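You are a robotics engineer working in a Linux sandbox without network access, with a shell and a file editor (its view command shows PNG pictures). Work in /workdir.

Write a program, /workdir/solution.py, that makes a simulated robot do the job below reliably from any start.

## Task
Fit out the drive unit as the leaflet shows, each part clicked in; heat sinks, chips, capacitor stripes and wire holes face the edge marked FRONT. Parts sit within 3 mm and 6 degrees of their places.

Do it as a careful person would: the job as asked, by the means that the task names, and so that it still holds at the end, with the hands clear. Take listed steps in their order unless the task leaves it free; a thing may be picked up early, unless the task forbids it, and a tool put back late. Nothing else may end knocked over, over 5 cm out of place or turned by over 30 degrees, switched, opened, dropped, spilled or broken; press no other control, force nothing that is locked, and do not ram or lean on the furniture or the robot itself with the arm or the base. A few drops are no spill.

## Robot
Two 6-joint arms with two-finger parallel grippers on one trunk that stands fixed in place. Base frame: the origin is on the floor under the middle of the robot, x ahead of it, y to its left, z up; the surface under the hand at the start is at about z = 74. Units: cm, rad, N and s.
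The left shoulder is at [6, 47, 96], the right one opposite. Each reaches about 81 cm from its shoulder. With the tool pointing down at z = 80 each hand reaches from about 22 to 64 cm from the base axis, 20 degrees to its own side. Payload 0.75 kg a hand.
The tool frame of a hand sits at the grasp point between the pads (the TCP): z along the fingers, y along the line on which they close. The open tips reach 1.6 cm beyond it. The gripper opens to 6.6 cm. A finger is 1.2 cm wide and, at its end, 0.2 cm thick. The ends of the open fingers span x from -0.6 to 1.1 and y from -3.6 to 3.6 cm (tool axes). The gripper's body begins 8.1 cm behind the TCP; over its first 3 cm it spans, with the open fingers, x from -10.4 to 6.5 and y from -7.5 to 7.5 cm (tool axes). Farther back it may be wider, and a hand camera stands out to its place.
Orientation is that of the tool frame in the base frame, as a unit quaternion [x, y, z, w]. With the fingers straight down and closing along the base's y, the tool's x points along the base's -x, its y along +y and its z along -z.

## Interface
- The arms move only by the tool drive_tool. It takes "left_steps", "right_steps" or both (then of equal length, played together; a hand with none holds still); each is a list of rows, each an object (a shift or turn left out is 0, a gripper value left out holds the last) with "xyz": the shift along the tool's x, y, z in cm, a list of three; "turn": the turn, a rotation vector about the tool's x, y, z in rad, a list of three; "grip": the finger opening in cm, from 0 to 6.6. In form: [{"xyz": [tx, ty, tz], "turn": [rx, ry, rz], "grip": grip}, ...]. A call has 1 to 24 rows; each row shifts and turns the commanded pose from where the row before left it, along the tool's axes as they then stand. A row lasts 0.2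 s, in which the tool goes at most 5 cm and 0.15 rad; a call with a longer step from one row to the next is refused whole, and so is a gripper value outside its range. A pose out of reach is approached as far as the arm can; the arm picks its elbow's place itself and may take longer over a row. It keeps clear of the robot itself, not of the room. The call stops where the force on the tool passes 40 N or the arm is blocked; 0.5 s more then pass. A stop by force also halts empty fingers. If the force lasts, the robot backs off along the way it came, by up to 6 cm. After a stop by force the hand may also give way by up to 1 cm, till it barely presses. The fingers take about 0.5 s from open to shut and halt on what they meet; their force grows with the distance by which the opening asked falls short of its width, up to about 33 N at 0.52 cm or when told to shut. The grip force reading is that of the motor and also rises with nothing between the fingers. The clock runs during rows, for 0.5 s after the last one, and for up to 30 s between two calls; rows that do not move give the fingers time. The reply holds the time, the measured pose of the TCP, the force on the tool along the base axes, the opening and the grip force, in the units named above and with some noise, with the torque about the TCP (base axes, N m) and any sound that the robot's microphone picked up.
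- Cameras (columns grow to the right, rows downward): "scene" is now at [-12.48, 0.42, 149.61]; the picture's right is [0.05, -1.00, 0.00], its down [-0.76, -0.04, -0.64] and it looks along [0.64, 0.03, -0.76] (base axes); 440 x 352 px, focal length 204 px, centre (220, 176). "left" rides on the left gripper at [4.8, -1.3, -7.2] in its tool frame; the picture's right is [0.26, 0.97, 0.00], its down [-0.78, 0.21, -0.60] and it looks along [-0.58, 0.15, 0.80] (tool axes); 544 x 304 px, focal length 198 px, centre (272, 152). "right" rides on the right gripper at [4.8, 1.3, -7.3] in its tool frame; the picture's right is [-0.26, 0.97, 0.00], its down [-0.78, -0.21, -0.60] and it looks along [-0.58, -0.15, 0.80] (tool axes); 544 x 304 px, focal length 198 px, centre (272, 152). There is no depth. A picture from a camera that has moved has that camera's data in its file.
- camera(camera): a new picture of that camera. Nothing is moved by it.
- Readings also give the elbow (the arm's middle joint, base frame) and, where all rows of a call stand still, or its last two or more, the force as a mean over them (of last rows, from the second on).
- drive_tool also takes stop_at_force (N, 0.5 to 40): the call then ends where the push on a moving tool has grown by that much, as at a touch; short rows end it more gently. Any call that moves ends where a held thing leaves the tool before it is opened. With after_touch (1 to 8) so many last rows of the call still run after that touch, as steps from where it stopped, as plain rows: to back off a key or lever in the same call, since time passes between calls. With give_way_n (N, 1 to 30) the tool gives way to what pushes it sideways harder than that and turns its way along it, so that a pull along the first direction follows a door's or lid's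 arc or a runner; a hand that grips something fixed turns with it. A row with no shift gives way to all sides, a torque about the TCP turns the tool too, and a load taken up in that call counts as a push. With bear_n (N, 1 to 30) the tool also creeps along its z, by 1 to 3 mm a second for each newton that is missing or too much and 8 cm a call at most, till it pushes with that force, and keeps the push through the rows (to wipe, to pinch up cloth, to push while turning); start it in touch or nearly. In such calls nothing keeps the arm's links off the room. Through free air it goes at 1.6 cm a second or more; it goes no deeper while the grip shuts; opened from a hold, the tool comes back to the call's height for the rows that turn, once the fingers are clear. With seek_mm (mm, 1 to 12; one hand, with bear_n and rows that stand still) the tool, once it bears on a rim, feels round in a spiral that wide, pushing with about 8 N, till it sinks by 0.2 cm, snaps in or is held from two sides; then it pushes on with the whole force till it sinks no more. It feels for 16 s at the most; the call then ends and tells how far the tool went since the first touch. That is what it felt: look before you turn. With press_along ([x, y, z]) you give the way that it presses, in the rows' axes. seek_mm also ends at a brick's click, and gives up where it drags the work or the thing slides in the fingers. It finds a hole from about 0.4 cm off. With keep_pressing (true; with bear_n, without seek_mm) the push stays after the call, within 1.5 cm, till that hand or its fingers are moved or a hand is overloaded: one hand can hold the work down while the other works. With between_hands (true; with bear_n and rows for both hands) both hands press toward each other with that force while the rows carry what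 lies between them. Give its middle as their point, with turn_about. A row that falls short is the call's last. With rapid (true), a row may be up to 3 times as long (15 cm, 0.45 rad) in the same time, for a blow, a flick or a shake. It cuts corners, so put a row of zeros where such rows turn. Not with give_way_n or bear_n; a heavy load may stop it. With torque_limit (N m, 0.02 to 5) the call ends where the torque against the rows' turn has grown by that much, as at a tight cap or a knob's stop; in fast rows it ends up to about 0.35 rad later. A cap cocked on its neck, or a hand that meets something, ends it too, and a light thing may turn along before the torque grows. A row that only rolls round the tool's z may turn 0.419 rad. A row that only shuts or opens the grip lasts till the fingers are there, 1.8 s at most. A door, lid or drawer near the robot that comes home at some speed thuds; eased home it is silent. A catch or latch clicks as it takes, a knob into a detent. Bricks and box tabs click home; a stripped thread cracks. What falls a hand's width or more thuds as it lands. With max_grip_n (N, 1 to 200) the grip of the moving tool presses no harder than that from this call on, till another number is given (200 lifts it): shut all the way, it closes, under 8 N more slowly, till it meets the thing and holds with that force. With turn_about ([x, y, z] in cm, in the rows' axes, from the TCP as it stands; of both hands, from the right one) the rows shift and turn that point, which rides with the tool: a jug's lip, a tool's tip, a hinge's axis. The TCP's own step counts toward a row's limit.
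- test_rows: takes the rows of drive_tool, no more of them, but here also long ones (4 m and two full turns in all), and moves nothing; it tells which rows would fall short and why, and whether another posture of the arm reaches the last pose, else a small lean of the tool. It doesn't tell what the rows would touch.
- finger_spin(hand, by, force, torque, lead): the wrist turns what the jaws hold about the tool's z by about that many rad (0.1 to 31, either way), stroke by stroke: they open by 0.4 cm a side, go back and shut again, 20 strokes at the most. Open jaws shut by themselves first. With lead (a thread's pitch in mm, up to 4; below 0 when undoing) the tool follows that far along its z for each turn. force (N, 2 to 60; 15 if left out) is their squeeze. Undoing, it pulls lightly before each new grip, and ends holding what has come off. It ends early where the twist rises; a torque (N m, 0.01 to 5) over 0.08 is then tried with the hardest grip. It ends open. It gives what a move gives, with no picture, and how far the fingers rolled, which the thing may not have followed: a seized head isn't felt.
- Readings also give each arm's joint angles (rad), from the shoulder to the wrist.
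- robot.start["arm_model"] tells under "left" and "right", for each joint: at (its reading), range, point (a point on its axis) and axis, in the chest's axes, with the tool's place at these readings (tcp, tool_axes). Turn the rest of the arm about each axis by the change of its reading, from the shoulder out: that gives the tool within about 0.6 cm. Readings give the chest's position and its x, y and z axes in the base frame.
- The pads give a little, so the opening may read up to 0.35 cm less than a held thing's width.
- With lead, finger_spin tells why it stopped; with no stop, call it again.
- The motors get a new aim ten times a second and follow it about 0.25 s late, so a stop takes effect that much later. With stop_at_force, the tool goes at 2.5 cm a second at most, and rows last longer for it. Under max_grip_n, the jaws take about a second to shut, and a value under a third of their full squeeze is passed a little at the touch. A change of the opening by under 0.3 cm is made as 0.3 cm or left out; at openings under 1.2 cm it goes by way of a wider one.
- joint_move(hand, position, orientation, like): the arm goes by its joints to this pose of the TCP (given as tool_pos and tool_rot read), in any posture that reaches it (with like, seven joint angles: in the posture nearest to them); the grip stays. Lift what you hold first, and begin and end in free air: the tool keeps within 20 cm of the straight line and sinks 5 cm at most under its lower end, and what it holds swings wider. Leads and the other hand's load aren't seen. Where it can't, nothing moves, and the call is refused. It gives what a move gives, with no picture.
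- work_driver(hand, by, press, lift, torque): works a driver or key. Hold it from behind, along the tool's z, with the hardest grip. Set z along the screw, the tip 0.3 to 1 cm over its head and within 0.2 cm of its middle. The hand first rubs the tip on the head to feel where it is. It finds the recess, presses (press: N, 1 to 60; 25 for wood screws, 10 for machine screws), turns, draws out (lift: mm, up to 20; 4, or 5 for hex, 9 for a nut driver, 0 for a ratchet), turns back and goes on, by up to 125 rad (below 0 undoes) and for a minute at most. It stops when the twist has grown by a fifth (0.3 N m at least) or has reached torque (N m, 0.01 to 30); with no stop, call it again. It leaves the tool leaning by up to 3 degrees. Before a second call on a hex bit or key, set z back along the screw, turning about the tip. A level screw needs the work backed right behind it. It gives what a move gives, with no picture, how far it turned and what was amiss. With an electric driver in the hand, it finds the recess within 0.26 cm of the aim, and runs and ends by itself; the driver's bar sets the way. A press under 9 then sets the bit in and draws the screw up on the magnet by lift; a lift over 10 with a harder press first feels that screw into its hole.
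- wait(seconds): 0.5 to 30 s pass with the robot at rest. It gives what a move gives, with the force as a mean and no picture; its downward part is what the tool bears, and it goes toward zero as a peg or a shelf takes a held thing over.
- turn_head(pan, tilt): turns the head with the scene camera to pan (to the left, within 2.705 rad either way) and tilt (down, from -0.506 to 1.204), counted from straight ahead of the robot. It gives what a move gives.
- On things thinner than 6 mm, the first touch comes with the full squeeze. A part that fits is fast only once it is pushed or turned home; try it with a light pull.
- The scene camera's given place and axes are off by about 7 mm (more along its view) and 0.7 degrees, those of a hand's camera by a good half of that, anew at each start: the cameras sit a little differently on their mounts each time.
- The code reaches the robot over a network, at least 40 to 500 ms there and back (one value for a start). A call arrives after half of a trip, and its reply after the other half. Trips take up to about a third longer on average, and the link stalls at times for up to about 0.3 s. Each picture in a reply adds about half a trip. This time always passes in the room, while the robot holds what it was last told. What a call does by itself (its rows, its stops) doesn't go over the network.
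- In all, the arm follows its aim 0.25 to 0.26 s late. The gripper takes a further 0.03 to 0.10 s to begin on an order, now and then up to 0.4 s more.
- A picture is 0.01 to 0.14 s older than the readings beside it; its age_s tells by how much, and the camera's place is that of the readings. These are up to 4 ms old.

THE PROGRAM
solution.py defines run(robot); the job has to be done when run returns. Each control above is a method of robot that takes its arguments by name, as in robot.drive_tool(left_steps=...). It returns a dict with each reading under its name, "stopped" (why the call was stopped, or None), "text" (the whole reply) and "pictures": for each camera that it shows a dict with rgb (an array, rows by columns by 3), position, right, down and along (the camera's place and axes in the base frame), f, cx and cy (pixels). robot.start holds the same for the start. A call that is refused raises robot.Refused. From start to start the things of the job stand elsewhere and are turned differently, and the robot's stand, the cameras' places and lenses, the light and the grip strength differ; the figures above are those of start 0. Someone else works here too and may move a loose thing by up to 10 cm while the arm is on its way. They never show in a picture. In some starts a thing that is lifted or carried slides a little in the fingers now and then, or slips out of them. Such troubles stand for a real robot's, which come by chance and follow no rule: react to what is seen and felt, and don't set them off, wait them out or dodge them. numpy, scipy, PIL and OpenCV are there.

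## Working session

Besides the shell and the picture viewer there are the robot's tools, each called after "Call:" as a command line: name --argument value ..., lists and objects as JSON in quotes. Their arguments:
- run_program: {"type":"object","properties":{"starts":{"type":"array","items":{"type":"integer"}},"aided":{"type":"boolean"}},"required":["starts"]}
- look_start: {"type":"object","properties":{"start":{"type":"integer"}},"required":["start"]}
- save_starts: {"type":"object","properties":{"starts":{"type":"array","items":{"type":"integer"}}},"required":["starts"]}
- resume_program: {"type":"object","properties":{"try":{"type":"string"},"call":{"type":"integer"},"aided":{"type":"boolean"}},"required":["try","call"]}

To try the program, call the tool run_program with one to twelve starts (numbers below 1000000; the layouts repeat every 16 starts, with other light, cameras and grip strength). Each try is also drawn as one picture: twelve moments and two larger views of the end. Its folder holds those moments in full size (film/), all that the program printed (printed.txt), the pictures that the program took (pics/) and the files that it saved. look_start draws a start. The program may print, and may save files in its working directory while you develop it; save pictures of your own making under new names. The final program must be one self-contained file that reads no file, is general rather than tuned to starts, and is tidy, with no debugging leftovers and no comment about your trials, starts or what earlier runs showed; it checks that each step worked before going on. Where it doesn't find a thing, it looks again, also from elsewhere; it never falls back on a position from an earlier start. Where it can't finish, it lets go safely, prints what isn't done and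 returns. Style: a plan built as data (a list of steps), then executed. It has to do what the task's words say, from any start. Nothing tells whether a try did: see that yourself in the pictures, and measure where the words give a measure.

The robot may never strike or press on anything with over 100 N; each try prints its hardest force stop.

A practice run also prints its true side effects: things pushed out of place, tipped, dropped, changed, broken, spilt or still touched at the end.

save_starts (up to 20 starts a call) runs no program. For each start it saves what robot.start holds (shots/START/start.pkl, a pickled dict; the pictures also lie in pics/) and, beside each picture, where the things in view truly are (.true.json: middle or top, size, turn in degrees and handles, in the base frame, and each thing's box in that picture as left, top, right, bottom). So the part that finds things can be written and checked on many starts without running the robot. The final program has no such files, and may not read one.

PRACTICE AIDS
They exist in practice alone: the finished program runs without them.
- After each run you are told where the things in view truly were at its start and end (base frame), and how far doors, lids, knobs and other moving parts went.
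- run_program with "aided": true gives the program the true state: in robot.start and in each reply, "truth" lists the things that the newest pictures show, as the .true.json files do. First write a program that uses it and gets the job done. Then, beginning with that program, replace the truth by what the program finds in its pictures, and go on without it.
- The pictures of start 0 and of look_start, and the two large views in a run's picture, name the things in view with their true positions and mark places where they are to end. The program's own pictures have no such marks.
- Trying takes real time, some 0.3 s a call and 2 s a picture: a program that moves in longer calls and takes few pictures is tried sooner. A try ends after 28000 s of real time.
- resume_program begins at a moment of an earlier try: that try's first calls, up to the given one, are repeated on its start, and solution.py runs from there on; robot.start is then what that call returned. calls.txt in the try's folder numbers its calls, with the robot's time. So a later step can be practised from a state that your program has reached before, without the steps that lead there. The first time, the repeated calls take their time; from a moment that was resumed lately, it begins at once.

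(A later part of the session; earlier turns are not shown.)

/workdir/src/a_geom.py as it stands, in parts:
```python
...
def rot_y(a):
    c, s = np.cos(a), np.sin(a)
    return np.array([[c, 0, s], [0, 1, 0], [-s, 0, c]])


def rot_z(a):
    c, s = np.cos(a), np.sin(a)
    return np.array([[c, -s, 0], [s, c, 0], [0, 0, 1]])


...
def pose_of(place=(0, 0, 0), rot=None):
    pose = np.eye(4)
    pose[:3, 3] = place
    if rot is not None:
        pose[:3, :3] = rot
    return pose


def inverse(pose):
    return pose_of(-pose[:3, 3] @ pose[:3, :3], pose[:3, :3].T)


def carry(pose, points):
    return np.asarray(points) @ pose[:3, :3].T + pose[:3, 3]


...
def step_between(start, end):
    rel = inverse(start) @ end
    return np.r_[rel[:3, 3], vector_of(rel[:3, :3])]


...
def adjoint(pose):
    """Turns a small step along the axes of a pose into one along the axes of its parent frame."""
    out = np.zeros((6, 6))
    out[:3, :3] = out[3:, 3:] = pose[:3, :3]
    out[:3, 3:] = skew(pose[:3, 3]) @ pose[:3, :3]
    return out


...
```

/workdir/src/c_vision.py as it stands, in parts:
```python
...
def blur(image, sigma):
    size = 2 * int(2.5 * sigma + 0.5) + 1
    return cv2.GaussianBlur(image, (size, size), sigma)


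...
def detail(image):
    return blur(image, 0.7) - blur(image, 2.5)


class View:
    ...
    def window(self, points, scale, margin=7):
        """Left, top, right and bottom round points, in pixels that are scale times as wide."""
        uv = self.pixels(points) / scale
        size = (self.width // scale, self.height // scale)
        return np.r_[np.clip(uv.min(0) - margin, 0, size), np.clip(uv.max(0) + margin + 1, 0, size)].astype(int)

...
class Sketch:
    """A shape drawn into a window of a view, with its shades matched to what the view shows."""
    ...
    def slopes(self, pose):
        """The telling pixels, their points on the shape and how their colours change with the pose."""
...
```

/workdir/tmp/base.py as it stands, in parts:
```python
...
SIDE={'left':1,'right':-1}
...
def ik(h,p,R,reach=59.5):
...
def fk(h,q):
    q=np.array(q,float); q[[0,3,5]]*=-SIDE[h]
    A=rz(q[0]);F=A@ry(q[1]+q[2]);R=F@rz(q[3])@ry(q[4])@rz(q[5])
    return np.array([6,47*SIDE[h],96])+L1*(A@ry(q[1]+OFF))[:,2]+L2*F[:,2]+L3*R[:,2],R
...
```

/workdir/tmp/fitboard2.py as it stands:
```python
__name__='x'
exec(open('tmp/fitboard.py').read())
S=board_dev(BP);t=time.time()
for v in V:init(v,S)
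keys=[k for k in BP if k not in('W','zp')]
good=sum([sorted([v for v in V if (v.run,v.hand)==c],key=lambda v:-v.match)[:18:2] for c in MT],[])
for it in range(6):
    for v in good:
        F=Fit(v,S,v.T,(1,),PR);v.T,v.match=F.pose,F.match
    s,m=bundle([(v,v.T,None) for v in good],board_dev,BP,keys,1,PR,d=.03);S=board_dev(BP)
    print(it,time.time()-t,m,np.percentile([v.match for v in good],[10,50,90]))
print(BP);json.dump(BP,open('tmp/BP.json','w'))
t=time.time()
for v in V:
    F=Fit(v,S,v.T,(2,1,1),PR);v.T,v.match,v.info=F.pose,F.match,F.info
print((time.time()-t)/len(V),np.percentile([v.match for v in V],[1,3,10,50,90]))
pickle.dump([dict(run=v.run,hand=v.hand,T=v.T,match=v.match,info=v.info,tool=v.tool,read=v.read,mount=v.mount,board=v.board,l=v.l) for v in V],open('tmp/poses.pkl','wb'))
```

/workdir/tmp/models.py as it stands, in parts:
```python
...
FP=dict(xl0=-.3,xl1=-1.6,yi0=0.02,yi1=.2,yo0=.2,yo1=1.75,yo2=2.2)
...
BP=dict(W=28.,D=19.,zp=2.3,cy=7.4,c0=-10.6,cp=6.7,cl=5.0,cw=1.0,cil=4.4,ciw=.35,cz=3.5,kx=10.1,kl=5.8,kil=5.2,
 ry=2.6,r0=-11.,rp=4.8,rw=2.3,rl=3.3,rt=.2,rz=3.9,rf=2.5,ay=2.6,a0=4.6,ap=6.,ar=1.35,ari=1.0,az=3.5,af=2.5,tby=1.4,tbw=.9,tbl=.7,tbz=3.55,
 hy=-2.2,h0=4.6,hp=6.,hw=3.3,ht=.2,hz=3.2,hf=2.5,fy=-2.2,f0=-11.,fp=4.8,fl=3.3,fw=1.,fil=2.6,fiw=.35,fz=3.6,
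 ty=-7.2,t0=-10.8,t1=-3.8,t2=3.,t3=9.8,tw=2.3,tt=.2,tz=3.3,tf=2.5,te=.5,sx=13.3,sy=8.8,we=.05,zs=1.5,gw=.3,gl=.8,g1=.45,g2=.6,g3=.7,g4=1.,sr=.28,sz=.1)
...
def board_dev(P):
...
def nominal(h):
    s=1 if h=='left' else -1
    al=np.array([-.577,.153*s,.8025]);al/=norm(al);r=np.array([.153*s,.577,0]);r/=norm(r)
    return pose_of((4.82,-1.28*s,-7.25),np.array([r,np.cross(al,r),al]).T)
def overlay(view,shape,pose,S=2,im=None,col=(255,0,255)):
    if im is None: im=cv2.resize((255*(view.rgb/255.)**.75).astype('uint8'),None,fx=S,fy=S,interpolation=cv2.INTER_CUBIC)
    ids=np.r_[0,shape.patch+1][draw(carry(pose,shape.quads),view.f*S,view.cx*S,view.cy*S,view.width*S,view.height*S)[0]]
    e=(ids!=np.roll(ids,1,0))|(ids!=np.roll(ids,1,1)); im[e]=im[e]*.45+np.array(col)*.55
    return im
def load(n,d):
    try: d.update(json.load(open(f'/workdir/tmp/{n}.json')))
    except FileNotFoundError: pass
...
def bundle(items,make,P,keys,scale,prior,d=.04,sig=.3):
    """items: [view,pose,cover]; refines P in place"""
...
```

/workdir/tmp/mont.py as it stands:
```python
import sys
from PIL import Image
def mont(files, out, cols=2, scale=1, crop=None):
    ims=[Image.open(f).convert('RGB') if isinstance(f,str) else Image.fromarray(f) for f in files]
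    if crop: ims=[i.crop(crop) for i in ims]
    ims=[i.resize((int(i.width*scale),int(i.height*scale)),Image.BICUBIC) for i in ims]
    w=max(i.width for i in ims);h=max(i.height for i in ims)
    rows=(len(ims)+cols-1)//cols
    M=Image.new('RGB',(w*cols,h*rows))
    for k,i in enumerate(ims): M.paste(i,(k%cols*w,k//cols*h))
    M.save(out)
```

```bash
cd /workdir
cat > tmp/kin.py <<'E'
exec(open('tmp/models.py').read())
from base import ik,fk,SIDE
D=pickle.load(open('tmp/poses.pkl','rb'))
def FK(h,q): return pose_of(*fk(h,q))
def jac(h,q):
    T=FK(h,q);return np.array([step_between(T,FK(h,q+1e-5*e))/1e-5 for e in np.eye(6)]).T
G={}
for d in D:
    if d['match']<.6:continue
    C=inverse(d['T']);C[:3,3]=(C[:3,3]-2.2*Z)*.9868+2.2*Z
    d['true']=d['board']@C@inverse(d['mount'])
    d['q']=ik(d['hand'],d['tool'][:3,3],d['tool'][:3,:3],60.59)
    d['qc']=ik(d['hand'],*d['l']['cmd'],60.59)
    G.setdefault((d['run'],d['hand']),[]).append(d)
if __name__=='__main__':
  for k,L in G.items():
    h=k[1];E=np.array([step_between(d['tool'],d['true']) for d in L])
    Ew=np.array([np.r_[d['tool'][:3,:3]@e[:3],d['tool'][:3,:3]@e[3:]/DEG] for d,e in zip(L,E)])
    print(k,len(L),'world mean',Ew.mean(0).round(2),'sd',Ew.std(0).round(2))
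    w=np.r_[1,1,1,20,20,20.]
    for name in('off','off+grav','off+grav+sign','off+grav+lag'):
        A=[]
        for d in L:
            J=jac(h,d['q']);q=d['q'];T=d['tool']
            cols=[J,np.eye(6)*[.05,.05,.05,.003,.003,.003]/.03,np.linalg.inv(adjoint(inverse(d['board'])@T))*[.05,.05,.05,0,0,.005]/.03]
            def U(q):
                T=FK(h,q);el=30.6*np.cos(q[1]+.197);wr=el+30*np.cos(q[1]+q[2]);return 1.0*el+1.2*wr+.7*9*T[2,2]-.1*7*T[2,0]
            tau=np.array([(U(q+1e-4*e)-U(q))/1e-4 for e in np.eye(6)])*.1
            if 'grav' in name: cols.append(J*tau/[1,5,3,.3,.3,.1])
            if 'sign' in name: cols.append(J*np.sign(tau.round(5)))
            if 'lag' in name: cols.append(J*np.tanh((d['qc']-q)/.002))
            A.append(np.hstack(cols)*w[:,None]*.03)
        A=np.vstack(A);y=(E*w).ravel()
        x=np.linalg.solve(A.T@A+np.eye(A.shape[1])*.1**2,A.T@y);r=((y-A@x).reshape(-1,6)/w)
        print('   ',name,(r.std(0)/[1,1,1,DEG,DEG,DEG]).round(2),(x[:6]*.03/DEG).round(1),(x[18:]*.03/DEG).round(1))
E
python3 tmp/kin.py | tr -s ' '
```

```text
('005_start15', 'left') 29 world mean [ 0.44 -0.33 -0.02 2.04 -0.71 -3.54] sd [0.27 0.17 0.3 0.39 0.67 0.52]
 off [0.1 0.18 0.15 0.44 0.4 0.26] [ 0.5 1.2 -1.3 -1.8 1.1 -1.5] []
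 off+grav [0.1 0.17 0.16 0.44 0.36 0.3 ] [ 0.5 1.3 -0.5 -1.8 1.2 -1.5] [ 0. 0. 0.8 -0.2 -0. 0. ]
 off+grav+sign [0.1 0.17 0.16 0.44 0.36 0.29] [ 0.5 0.7 -0.3 -1.8 1.2 -1.5] [ 0. 0. 0.7 -0.2 -0.1 0.2 0. -0.7 0.3 -0. 0. -0. ]
 off+grav+lag [0.1 0.17 0.16 0.43 0.36 0.28] [ 0.5 1.4 -0.3 -1.8 1.2 -1.5] [ 0. 0.1 1. -0.2 -0.1 -0.4 0. 0.1 0. 0.1 0. 0.2]
('005_start15', 'right') 28 world mean [0.22 0.36 0.27 3.86 1.84 2.54] sd [0.36 0.2 0.23 1.05 1.84 1.07]
 off [0.17 0.16 0.23 0.42 0.6 0.3 ] [-1.3 -0.5 0.9 4.4 -2.3 -5.2] []
 off+grav [0.15 0.16 0.22 0.36 0.55 0.35] [-1.4 -1.1 2.3 4.4 -2.1 -5.2] [ 0. -0.3 1.5 -0.4 0.1 0.4]
 off+grav+sign [0.15 0.15 0.23 0.36 0.52 0.32] [-1.4 -0.5 1.1 4.5 -2. -5.3] [ 0. -0.4 1.4 -0.6 0.7 -0.8 0. 0.5 -1.1 0.1 -0.3 0.2]
 off+grav+lag [0.14 0.17 0.22 0.35 0.54 0.32] [-1.4 -1.3 2.5 4.4 -2.1 -5.2] [ 0. -0.4 1.5 -0.4 0.1 0.5 0.1 -0.1 -0. 0.1 -0. 0. ]
('005_start1', 'left') 30 world mean [ 0.33 0.86 -0.18 -0.95 0.8 -1.13] sd [0.11 0.13 0.15 0.44 0.32 0.29]
 off [0.13 0.13 0.15 0.33 0.44 0.28] [-1. -0.6 0.5 1.4 0.2 -1.3] []
 off+grav [0.13 0.13 0.13 0.33 0.43 0.32] [-1. 0.5 -1.6 1.4 0.2 -1.3] [ 0. 0.6 -1.9 0.1 0.2 0.3]
 off+grav+sign [0.12 0.12 0.14 0.33 0.42 0.32] [-1. 0.2 -0.8 1.3 0.1 -1.3] [ 0. 0.6 -1.9 0.2 0.4 -0.3 0. -0.2 0.8 -0. -0.2 0.1]
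 off+grav+lag [0.13 0.12 0.13 0.34 0.42 0.29] [-1. 0.6 -1.9 1.5 0.1 -1.3] [ 0. 0.7 -2.1 0.1 0.2 0.2 -0.1 -0. -0.1 -0.1 -0. 0.1]
('005_start1', 'right') 26 world mean [-0.57 1.16 0.23 1.56 0.11 -0.35] sd [0.22 0.17 0.24 0.51 0.74 0.58]
 off [0.08 0.1 0.13 0.39 0.47 0.24] [ 0.7 0.3 -0.3 1.2 -1.4 -0.2] []
 off+grav [0.08 0.09 0.11 0.34 0.45 0.33] [ 0.7 -0.9 1.4 1.1 -1.3 -0.2] [ 0. -0.6 1.5 -0.5 -0.2 0.2]
 off+grav+sign [0.08 0.09 0.11 0.32 0.45 0.33] [ 0.7 -0.5 0.7 1.1 -1.2 -0.3] [ 0. -0.6 1.5 -0.6 -0. 0.9 0. 0.5 -0.7 0. -0.1 -0.1]
 off+grav+lag [0.08 0.07 0.11 0.34 0.44 0.31] [ 0.7 -0.9 1.4 1.1 -1.3 -0.4] [ 0. -0.6 1.5 -0.5 -0.2 0.4 0. 0. -0. 0.2 -0.1 0.3]
('005_start12', 'left') 26 world mean [ 0.36 -0.73 -0.05 1.77 -1.43 -0.81] sd [0.31 0.29 0.37 0.82 0.83 0.9 ]
 off [0.12 0.17 0.1 0.55 0.63 0.38] [ 1.2 1.2 -1.2 -3.1 -0.2 2.2] []
 off+grav [0.13 0.16 0.1 0.52 0.58 0.46] [ 1.2 0.5 0.8 -3.1 -0. 2.3] [ 0. -0.4 1.9 -0.4 -0.2 -0.9]
 off+grav+sign [0.13 0.16 0.1 0.51 0.57 0.45] [ 1.2 0.3 0.5 -3.1 -0. 2.3] [ 0. -0.4 2. -0.5 -0.1 -0.8 0. -0.3 -0.5 0.1 -0.1 -0. ]
 off+grav+lag [0.14 0.16 0.1 0.51 0.58 0.45] [ 1.1 0.6 1.1 -3.1 0. 2.5] [ 0. -0.4 2.1 -0.4 -0.2 -1.1 0. 0. 0. -0.1 -0. -0.3]
('005_start12', 'right') 28 world mean [ 0.5 -0.03 0.38 3.64 3.02 -2.21] sd [0.34 0.19 0.2 0.58 0.92 0.82]
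 off [0.14 0.19 0.26 0.54 0.61 0.26] [-1.8 -0.1 0.2 4.9 -0.8 -0.3] []
 off+grav [0.14 0.18 0.26 0.51 0.51 0.33] [-1.8 -0.5 1.9 4.9 -0.5 -0.4] [ 0. -0.3 1.7 -0.5 0.1 0. ]
 off+grav+sign [0.14 0.17 0.27 0.52 0.46 0.33] [-1.8 -0.3 1. 4.9 -0.5 -0.4] [ 0. -0.3 1.8 -0.5 0.7 -0.2 0. 0.3 -1. -0. -0.3 0. ]
 off+grav+lag [0.12 0.18 0.26 0.51 0.48 0.31] [-1.8 -0.5 2.4 5. -0.5 -0.6] [ 0. -0.2 2.2 -0.5 0.1 -0.4 0.1 0. -0.1 0.1 -0.1 0.3]
('005_start5', 'left') 28 world mean [ 0.05 -0.86 0.2 -0.12 -0.74 -1.87] sd [0.23 0.21 0.25 0.43 0.79 0.59]
 off [0.18 0.16 0.14 0.51 0.69 0.32] [ 0.7 0.9 -1. -0.5 -0.7 -0.6] []
 off+grav [0.17 0.16 0.12 0.48 0.66 0.38] [ 0.8 -0.1 -0.2 -0.5 -0.6 -0.5] [ 0. -0.5 0.7 -0.4 -0. -0.8]
 off+grav+sign [0.17 0.16 0.12 0.47 0.66 0.38] [ 0.8 -0. -0.1 -0.5 -0.6 -0.5] [ 0. -0.5 0.7 -0.5 0.1 -0.7 0. 0. 0.1 0.1 -0. -0. ]
 off+grav+lag [0.18 0.15 0.12 0.48 0.64 0.37] [ 0.7 -0.1 -0.1 -0.4 -0.6 -0.7] [ 0. -0.5 0.7 -0.5 -0. -0.9 0.1 0. -0.1 0.1 -0.1 0.2]
('005_start5', 'right') 25 world mean [ 0.58 -0.25 0.38 2.55 3.56 -0.37] sd [0.31 0.17 0.17 0.56 0.88 0.67]
 off [0.15 0.2 0.28 0.69 0.65 0.35] [-1.8 0.1 -0.1 4.5 0.5 -1.5] []
 off+grav [0.14 0.19 0.29 0.63 0.54 0.43] [-1.8 0.3 0.8 4.5 0.8 -1.5] [ 0. 0.1 1.1 -0.5 0.2 -0.2]
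 off+grav+sign [0.15 0.18 0.29 0.65 0.51 0.43] [-1.8 0.2 0.4 4.5 0.8 -1.6] [ 0. 0.1 1.2 -0.4 0.5 -0.1 0. -0.2 -0.4 -0.1 -0.2 -0. ]
 off+grav+lag [0.11 0.2 0.28 0.61 0.53 0.38] [-1.8 0.5 -0.1 4.5 0.9 -1.3] [ 0. 0.2 0.4 -0.5 0.2 -0.7 0.1 0.1 0.2 -0.1 0.1 -0.3]
```

```bash
cd /workdir; cat > tmp/kin2.py <<'E'
__name__='x'
exec(open('tmp/kin.py').read())
def frames(h,q):
    q=np.array(q,float); q[[0,3,5]]*=-SIDE[h]
    B=pose_of([6,47*SIDE[h],96]);A=B@pose_of(rot=rot_z(q[0]));U=A@pose_of(rot=rot_y(q[1]))@pose_of([6,0,30]);F=U@pose_of(rot=rot_y(q[2]))@pose_of([0,0,30]);W=F@pose_of(rot=rot_z(q[3]));P=W@pose_of(rot=rot_y(q[4]));T=P@pose_of([0,0,20],rot_z(q[5]))
    return [B,A,U,F,W,P,T]
w=np.r_[1,1,1,20,20,20.]
for name in('off','off gain','off gain sin','off tool','off tool base','off tool base link','off tool base link gain sin','off tool gain','off tool gain sin','off tool grav lag','off tool grav lag gain sin'):
  R=[];XS=[]
  for k,L in G.items():
    h=k[1];E=np.array([step_between(d['tool'],d['true']) for d in L]);A=[]
    for d in L:
        q=d['q'];J=jac(h,q);T=d['tool'];Fs=frames(h,q);cols=[J*.03]
        ad=[adjoint(inverse(T)@F) for F in Fs]
        def U(q):
            T=FK(h,q);el=30.6*np.cos(q[1]+.197);wr=el+30*np.cos(q[1]+q[2]);return 1.0*el+1.2*wr+.7*9*T[2,2]-.1*7*T[2,0]
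        tau=np.array([(U(q+1e-4*e)-U(q))/1e-4 for e in np.eye(6)])*.1
        if 'tool' in name: cols.append(ad[-1]*[.3,.3,.3,.02,.02,.02])
        if 'gain' in name: cols.append(J*(q-[.8,.5,1.3,0,1.3,0])*.01)
        if 'sin' in name: cols+=[J*f(n*q)*.005 for f in(np.sin,np.cos) for n in(1,2)]
        if 'base' in name: cols.append(ad[0]*[.3,.3,.3,.01,.01,.01])
        if 'link' in name: cols+=[a*[.1,.1,.1,.005,.005,.005] for a in ad[1:-1]]
        if 'grav' in name: cols+=[J*tau/[1,5,3,.3,.3,.1]*.005,J*np.sign(tau.round(5))*.003]
        if 'lag' in name: cols.append(J*np.tanh((d['qc']-q)/.002)*.002)
        A.append(np.hstack(cols)*w[:,None])
    A=np.array(A);y=E*w
    for i in range(len(L)):
        a=np.vstack(np.delete(A,i,0));x=np.linalg.solve(a.T@a+np.eye(a.shape[1])*.08**2,a.T@np.delete(y,i,0).ravel());R.append((y[i]-A[i]@x)/w)
    if name=='off tool':print('    ',k,(x[6:12]*[.3,.3,.3,1.15,1.15,1.15]).round(2))
  print(name,(np.std(R,0)/[1,1,1,DEG,DEG,DEG]).round(2))
for k,L in G.items(): print(k,np.median(np.abs([d['qc']-d['q'] for d in L]),0).round(4)*1000,np.max([d['qc']-d['q'] for d in L],0).round(4)*1000,np.min([d['qc']-d['q'] for d in L],0).round(4)*1000)
print(np.std([step_between(d['tool']@nominal(d['hand']),d['read']) for d in L],0))
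E
python3 tmp/kin2.py | tr -s ' '
```

```text
off [0.18 0.22 0.23 0.78 0.79 0.45]
off gain [0.17 0.2 0.24 0.75 0.72 0.51]
off gain sin [0.18 0.21 0.24 0.75 0.73 0.57]
 ('005_start15', 'left') [ 0.06 -0.11 -0.77 -0.65 0.04 0.78]
 ('005_start15', 'right') [ 0.08 0.05 -0.3 0.42 0.14 -1.76]
 ('005_start1', 'left') [ 0.11 0.05 0.54 -0.19 -0.32 0.84]
 ('005_start1', 'right') [ 0.08 0.02 -0.61 0.47 0.09 0.21]
 ('005_start12', 'left') [ 0.09 -0.07 -0.72 -0.08 -0.06 -0.44]
 ('005_start12', 'right') [ 0.05 0.05 -0.49 0.35 -0. -0.4 ]
 ('005_start5', 'left') [ 0.03 -0.03 -0.51 -0.01 -0.07 0.32]
 ('005_start5', 'right') [ 0.01 0.02 -0.51 0.11 -0.06 -0.94]
off tool [0.17 0.2 0.21 0.66 0.75 0.38]
off tool base [0.08 0.08 0.06 0.33 0.39 0.16]
off tool base link [0.09 0.08 0.06 0.33 0.39 0.17]
off tool base link gain sin [0.09 0.08 0.06 0.35 0.39 0.15]
off tool gain [0.17 0.19 0.22 0.67 0.73 0.42]
off tool gain sin [0.17 0.2 0.22 0.68 0.74 0.47]
off tool grav lag [0.17 0.2 0.23 0.68 0.73 0.39]
off tool grav lag gain sin [0.17 0.21 0.23 0.69 0.71 0.5 ]
('005_start15', 'left') [ 2.9 18.6 10.4 2.2 3.8 2.4] [ 5.7 18.3 22.4 9.5 13.2 22.9] [ -9.1 -37.9 -18.3 -14.8 -17.4 -8.2]
('005_start15', 'right') [ 2.9 13.3 9.4 2.5 3.7 5.4] [ 6.9 13.7 20. 7.6 6.4 21.9] [ -4.4 -34. -20.3 -8.6 -11.3 -10.9]
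('005_start1', 'left') [ 2.1 14.5 7. 5.9 6.2 2.6] [ 4.2 17.6 15. 17.2 16.4 10.3] [ -4.4 -34.3 -31.5 -7.6 -12.7 -16.6]
('005_start1', 'right') [ 1.7 15.8 8.3 2. 6. 3. ] [ 4.3 18.6 22.2 9.6 11.2 11.3] [ -5.8 -36.8 -23.3 -6.5 -18.5 -2.9]
('005_start12', 'left') [ 1.8 20.1 5. 4.6 5.7 7.2] [ 5.5 14. 18.1 4.5 11.4 13.4] [ -2.2 -41.3 -20.5 -12.3 -15.6 -3.2]
('005_start12', 'right') [ 2.3 10.7 6.8 2.6 4.2 3.6] [ 4. 14.5 15.6 6.8 14.7 16.3] [ -5.9 -38.7 -21. -17.4 -11.9 -4.6]
('005_start5', 'left') [ 2.6 21.9 6.8 2.2 6.5 4.2] [ 6. 20.1 39.7 7.8 10.2 15.7] [ -5.5 -46.9 -26.3 -9.3 -21.6 -6.5]
('005_start5', 'right') [ 2.4 19.2 11.6 3.5 4.4 3.4] [ 5.6 19.2 23.6 8.3 6.4 12.9] [ -4.8 -36.2 -18.5 -7.5 -27. -3.1]
[0.086 0.065 0.044 0.001 0.001 0.001]
```

```bash
cd /workdir; cat > tmp/kin3.py <<'E'
s=open('tmp/kin2.py').read()
exec(s[:s.index('for name in')])
for name in('','grav','lag','grav lag','read'):
  R=[]
  for k,L in G.items():
    h=k[1];A=[]
    if name=='read':
        for d in L:d['tool']=d['read']@inverse(nominal(h))
    E=np.array([step_between(d['tool'],d['true']) for d in L])
    for d in L:
        q=d['q'];J=jac(h,q);T=d['tool'];Fs=frames(h,q);cols=[J*.04]
        ad=[adjoint(inverse(T)@F) for F in Fs]
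        def U(q):
            T=FK(h,q);el=30.6*np.cos(q[1]+.197);wr=el+30*np.cos(q[1]+q[2]);return 1.0*el+1.2*wr+.7*9*T[2,2]-.1*7*T[2,0]
        tau=np.array([(U(q+1e-4*e)-U(q))/1e-4 for e in np.eye(6)])*.1
        cols.append(ad[-1]*[.3,.3,.3,.01,.01,.01]);cols.append(ad[0]*[2,2,2,.03,.03,.03])
        if 'grav' in name: cols+=[J*tau/[1,5,3,.3,.3,.1]*.005,J*np.sign(tau.round(5))*.003]
        if 'lag' in name: cols.append(J*np.tanh((d['qc']-q)/.002)*.002)
        A.append(np.hstack(cols)*w[:,None])
    A=np.array(A);y=E*w
    for i in range(len(L)):
        a=np.vstack(np.delete(A,i,0));x=np.linalg.solve(a.T@a+np.eye(a.shape[1])*.08**2,a.T@np.delete(y,i,0).ravel());R.append((y[i]-A[i]@x)/w)
    if name=='':print('    ',k[0][4:],k[1],(x[:6]*2.3).round(1),(x[6:12]*[.3,.3,.3,.57,.57,.57]).round(2),(x[12:18]*[2,2,2,1.7,1.7,1.7]).round(1))
    if name=='grav lag':print('    ',(x[18:24]*.286).round(1),(x[24:30]*.17).round(2),(x[30:]*.115).round(2))
  print(name,(np.std(R,0)/[1,1,1,DEG,DEG,DEG]).round(2),(1.48*np.median(np.abs(R),0)/[1,1,1,DEG,DEG,DEG]).round(3))
print(np.median([np.sqrt(np.diag(np.linalg.inv(d['info']))) for d in L],0)/[1,1,1,DEG,DEG,DEG])
E
python3 tmp/kin3.py | tr -s ' '
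```

```text
 start15 left [ 0.6 -0.1 -0.2 -3.1 0.2 -1.7] [ 0.12 -0.07 -0.11 -0.67 -0.06 0.1 ] [ 0.8 -0.4 1. 0.2 2. -0.3]
 start15 right [-0.7 -0.9 0.1 3. -2.7 -4.8] [ 0.13 0.05 0. 0.41 0.06 -0.29] [-0.1 -0.3 0.9 -0.1 2.3 -0.4]
 start1 left [-0.1 -0. -0. 0.2 1.2 -1.2] [ 0.08 -0. 0.07 -0.16 -0.16 0.08] [ 0.6 0.8 -1.3 -1.7 0.2 0. ]
 start1 right [-0.3 0.7 -0.8 2.1 -2.6 -0.4] [ 0.12 0.02 -0.03 0.28 0.14 -0.03] [-1. 0.4 1.6 -1.5 -0. -0.2]
 start12 left [ 0.7 -1. 0.3 -4.1 -1.3 1.5] [ 0.14 -0.05 -0.01 -0.13 -0.09 -0.09] [ 0.5 -0.6 1.2 0.9 2.2 -0.4]
 start12 right [-0.7 -0.2 -0.3 3.5 -1.4 -0.2] [ 0.11 0.06 -0.01 0.26 0.03 -0.01] [ 0.3 -0.5 1.2 0.3 2.2 -0.4]
 start5 left [ 0.2 -0.4 -0.4 -1.8 -1.8 -1.3] [ 0.09 -0.02 0.05 -0.1 -0.09 0.08] [-0.3 -0.5 1.3 0.3 2.3 -0.1]
 start5 right [-0.4 -0.4 -0.2 2.9 -0.2 -1.2] [ 0.1 0.03 0.05 0.07 0.04 -0.08] [ 1. -0.7 1.3 0.3 2.4 -0.2]
 [0.08 0.08 0.06 0.33 0.39 0.16] [0.055 0.052 0.043 0.228 0.225 0.12 ]
grav [0.08 0.08 0.06 0.33 0.39 0.17] [0.059 0.056 0.043 0.23 0.234 0.123]
lag [0.08 0.08 0.06 0.34 0.39 0.16] [0.057 0.056 0.042 0.225 0.238 0.128]
 [ 0. -0.1 0.1 -0.1 0. -0. ] [ 0. 0. -0. 0.01 -0. 0.02] [ 0.01 -0. 0. 0. 0.01 0.01]
 [ 0. 0. -0.1 -0.1 -0.1 0.1] [ 0. 0. -0. -0.01 0.03 0.05] [ 0.04 0.01 -0.01 0.03 0. 0.02]
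 [ 0. 0.1 0. -0.1 -0. -0. ] [ 0. -0. 0. -0.03 -0.01 0.01] [-0.01 -0. 0.02 -0. 0.02 -0.01]
 [ 0. 0. 0.1 -0.1 -0.1 -0. ] [ 0. -0.01 0. -0.02 -0.03 0. ] [-0. 0.01 -0.03 0. -0.03 0.05]
 [ 0. -0.1 -0. -0.1 0. -0. ] [ 0. 0.01 -0. 0. -0.03 -0.01] [ 0.01 -0. 0.02 0.03 0. 0.06]
 [ 0. 0.1 -0. -0.3 -0.2 0.1] [ 0. -0.01 0. -0.04 0.02 -0.02] [ 0.02 0.01 0. 0.05 -0.04 0.05]
 [ 0. -0.1 0. -0.1 -0. -0.1] [ 0. 0. 0. -0.01 -0.01 -0.02] [ 0.01 0. -0.01 0.04 0.01 0.04]
 [ 0. 0.1 -0.1 -0.2 -0.1 0.1] [ 0. -0. 0. -0.04 0.01 0.03] [ 0.02 0. -0.05 0.03 -0.06 0.03]
grav lag [0.09 0.08 0.06 0.34 0.39 0.17] [0.062 0.058 0.048 0.24 0.244 0.126]
read [0.08 0.08 0.06 0.33 0.39 0.15] [0.055 0.053 0.045 0.224 0.231 0.107]
[0.006 0.007 0.013 0.08 0.076 0.033]
```

```bash
cd /workdir; python3 - <<'E'
import json
P=json.load(open('tmp/BP.json'))
for k in P:
    if k in 'zp cz rz rf az af tbz hz hf fz tz tf zs'.split(): P[k]=(P[k]-2.2)*.9868+2.2
    elif k!='g4': P[k]*=.9868
for ks,y in (('cz',7.3),('rz rf',2.3),('az af',2.4),('tbz',.8),('hz hf fz',-2.4),('tz tf',-7.2)):
    for k in ks.split(): P[k]+=.035*y-.07
P['rf']=2.5;P.update(cy=7.2,ry=2.2,ay=2.4,hy=-2.4,fy=-2.5,ty=-7.2)
json.dump(P,open('tmp/BP.json','w'))
s=open('tmp/models.py').read()
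s=s.replace('_af','_rf').replace('_hf','_rf').replace('_tf','_rf')
open('tmp/models.py','w').write(s)
s=open('tmp/fitboard2.py').read()
s=s.replace("('W','zp')","('W','rz','af','hf','tf')").replace("[:18:2]","[:21:3]").replace("d=.03","d=.05*(-1)**it")
open('tmp/fitboard2.py','w').write(s)
E
sed -i 's/\*.9868+/*1+/' tmp/kin.py; python3 tmp/fitboard2.py; python3 tmp/kin3.py | tr -s ' ' | grep -v '^ \[.*\[.*\['
```

```text
0 57.86779165267944 0.12289264720360775 [0.619 0.715 0.798]
1 97.88600826263428 0.11841098724221923 [0.66  0.75  0.822]
2 137.83852243423462 0.07825189600455545 [0.672 0.753 0.822]
3 176.98046708106995 0.14086194111159064 [0.692 0.759 0.83 ]
4 218.15391159057617 0.033901819291660626 [0.677 0.756 0.833]
5 247.95295596122742 0.0801602990283146 [0.699 0.764 0.839]
{'W': 27.6304, 'D': 19.145, 'zp': 2.445, 'cy': 7.176, 'c0': -10.002, 'cp': 6.619, 'cl': 4.963, 'cw': 1.212, 'cil': 4.34, 'ciw': 0.542, 'cz': 3.474, 'kx': 10.15, 'kl': 5.812, 'kil': 5.101, 'ry': 2.163, 'r0': -11.008, 'rp': 4.818, 'rw': 2.339, 'rl': 3.323, 'rt': 0.157, 'rz': 3.8969412, 'rf': 2.589, 'ay': 2.367, 'a0': 4.552, 'ap': 5.81, 'ar': 1.522, 'ari': 1.312, 'az': 3.344, 'af': 2.5751687999999997, 'tby': 1.687, 'tbw': 0.96, 'tbl': 0.79, 'tbz': 3.444, 'hy': -2.447, 'h0': 4.559, 'hp': 5.81, 'hw': 3.415, 'ht': 0.244, 'hz': 3.207, 'hf': 2.5561756000000004, 'fy': -2.553, 'f0': -11.004, 'fp': 4.82, 'fl': 3.354, 'fw': 1.144, 'fil': 2.744, 'fiw': 0.521, 'fz': 3.791, 'ty': -7.28, 't0': -10.806, 't1': -3.967, 't2': 2.552, 't3': 9.074, 'tw': 2.343, 'tt': 0.172, 'tz': 3.399, 'tf': 2.4996840000000002, 'te': 0.552, 'sx': 13.235, 'sy': 9.056, 'we': 0.106, 'zs': 0.987, 'gw': 0.331, 'gl': 0.837, 'g1': 0.452, 'g2': 0.626, 'g3': 0.705, 'g4': 1.01, 'sr': 0.289, 'sz': 0.015}
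0.07608337004979451 [0.433 0.495 0.643 0.729 0.822]
 start15 left [ 0.5 -0.5 -0.1 -3.1 0.2 -1.7] [ 0.14 -0.08 -0.11 -0.72 -0.09 0.11] [ 0.2 -0.4 0.2 0.5 0.8 -0.3]
 start15 right [-0.6 -0.3 0.1 3. -2.8 -4.7] [ 0.14 0.05 -0.1 0.45 0.04 -0.29] [-0.6 -0.4 0.1 0.3 0.5 -0.3]
 start1 left [-0.1 -0.6 0.1 0.3 1.3 -1.2] [ 0.09 -0.01 0.05 -0.21 -0.17 0.08] [ 0.5 0.3 -0.3 -0.2 0.4 0.1]
 start1 right [-0.3 0.9 -0.7 2.2 -2.6 -0.5] [ 0.15 0.03 -0.09 0.33 0.05 -0.03] [-1. -0.1 0.6 -0. -0.2 -0.2]
 start12 left [ 0.7 -1.1 0.4 -4.1 -1.3 1.4] [ 0.16 -0.04 0.02 -0.15 -0.18 -0.09] [-0.1 -0.6 0.3 0.9 0.9 -0.4]
 start12 right [-0.7 0.1 -0.2 3.4 -1.4 -0.3] [ 0.13 0.07 -0.16 0.33 -0.05 -0.02] [-0.2 -0.5 0.1 0.7 0.7 -0.4]
 start5 left [ 0.1 -0.7 -0.3 -1.9 -1.7 -1.4] [ 0.12 -0.02 0.06 -0.16 -0.16 0.09] [-1. -0.6 0.3 0.5 1.1 -0. ]
 start5 right [-0.3 -0.2 -0.1 2.9 -0.2 -1.2] [ 0.12 0.03 -0.09 0.15 -0.05 -0.07] [ 0.6 -0.7 0.2 0.6 0.8 -0.2]
 [0.06 0.07 0.06 0.3 0.28 0.13] [0.05 0.048 0.046 0.233 0.242 0.123]
grav [0.06 0.07 0.06 0.3 0.28 0.13] [0.051 0.048 0.044 0.225 0.228 0.111]
lag [0.06 0.07 0.06 0.3 0.28 0.13] [0.053 0.047 0.044 0.237 0.254 0.131]
grav lag [0.06 0.07 0.06 0.3 0.28 0.13] [0.051 0.047 0.043 0.224 0.229 0.116]
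read [0.06 0.07 0.06 0.29 0.28 0.12] [0.049 0.042 0.048 0.223 0.218 0.112]
[0.006 0.006 0.01 0.078 0.071 0.029]
```

```bash
cd /workdir; cat > tmp/lens.py <<'E'
__name__='x'
exec(open('tmp/fitboard.py').read())
D=pickle.load(open('tmp/poses.pkl','rb'));S=board_dev(BP)
acc={}
for v,d in zip(V,D):
    if d['match']<.68:continue
    T=d['T'];sk=Sketch(v,S,T,1,v.window(carry(T,S.corners),1));vv,uu,pts,sl=sk.slopes(T)
    du,dv=(cv2.Sobel(sk.model,-1,*e,ksize=1,scale=.5)[vv,uu] for e in((1,0),(0,1)))
    x=(uu+.5-sk.cx)[:,None];y=(vv+.5-sk.cy)[:,None];r2=(x*x+y*y)/sk.f**2
    J=np.concatenate([-sl,-np.stack([du*x+dv*y,(du*x+dv*y)*r2,du,dv],-1)],-1).reshape(-1,10).astype(float)
    r=detail(sk.seen)-sk.model;w=np.repeat(.15/(25+cv2.blur((r*r).sum(2),(5,5))[vv,uu]),3)
    A=(J*w[:,None]).T@J;b=(J*w[:,None]).T@r[vv,uu].ravel();K=A[6:,:6]@np.linalg.inv(A[:6,:6])
    a=acc.setdefault((v.run,v.hand),[0,0]);a[0]+=A[6:,6:]-K@A[:6,6:];a[1]+=b[6:]-K@b[:6]
for k,(H,g) in acc.items():print(k,np.linalg.solve(H,g)*[100,100,1,1],np.sqrt(np.diag(np.linalg.inv(H)))*[100,100,1,1])
E
python3 tmp/lens.py
```

```text
('005_start15', 'left') [-0.465 -0.013  0.014 -0.65 ] [0.102 0.032 0.09  0.18 ]
('005_start15', 'right') [-0.07  -0.051 -0.21   0.025] [0.136 0.039 0.097 0.207]
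('005_start1', 'left') [-0.069 -0.07   0.018  0.01 ] [0.092 0.029 0.082 0.179]
('005_start1', 'right') [-0.221 -0.074  0.069  0.14 ] [0.125 0.041 0.109 0.236]
('005_start12', 'left') [-0.593  0.023  0.192 -0.734] [0.189 0.072 0.191 0.326]
('005_start12', 'right') [-0.32   0.002  0.066 -0.279] [0.153 0.052 0.11  0.238]
('005_start5', 'left') [-0.477 -0.009 -0.057 -0.45 ] [0.122 0.05  0.113 0.249]
('005_start5', 'right') [-0.53   0.016 -0.006 -0.643] [0.174 0.059 0.126 0.303]
```

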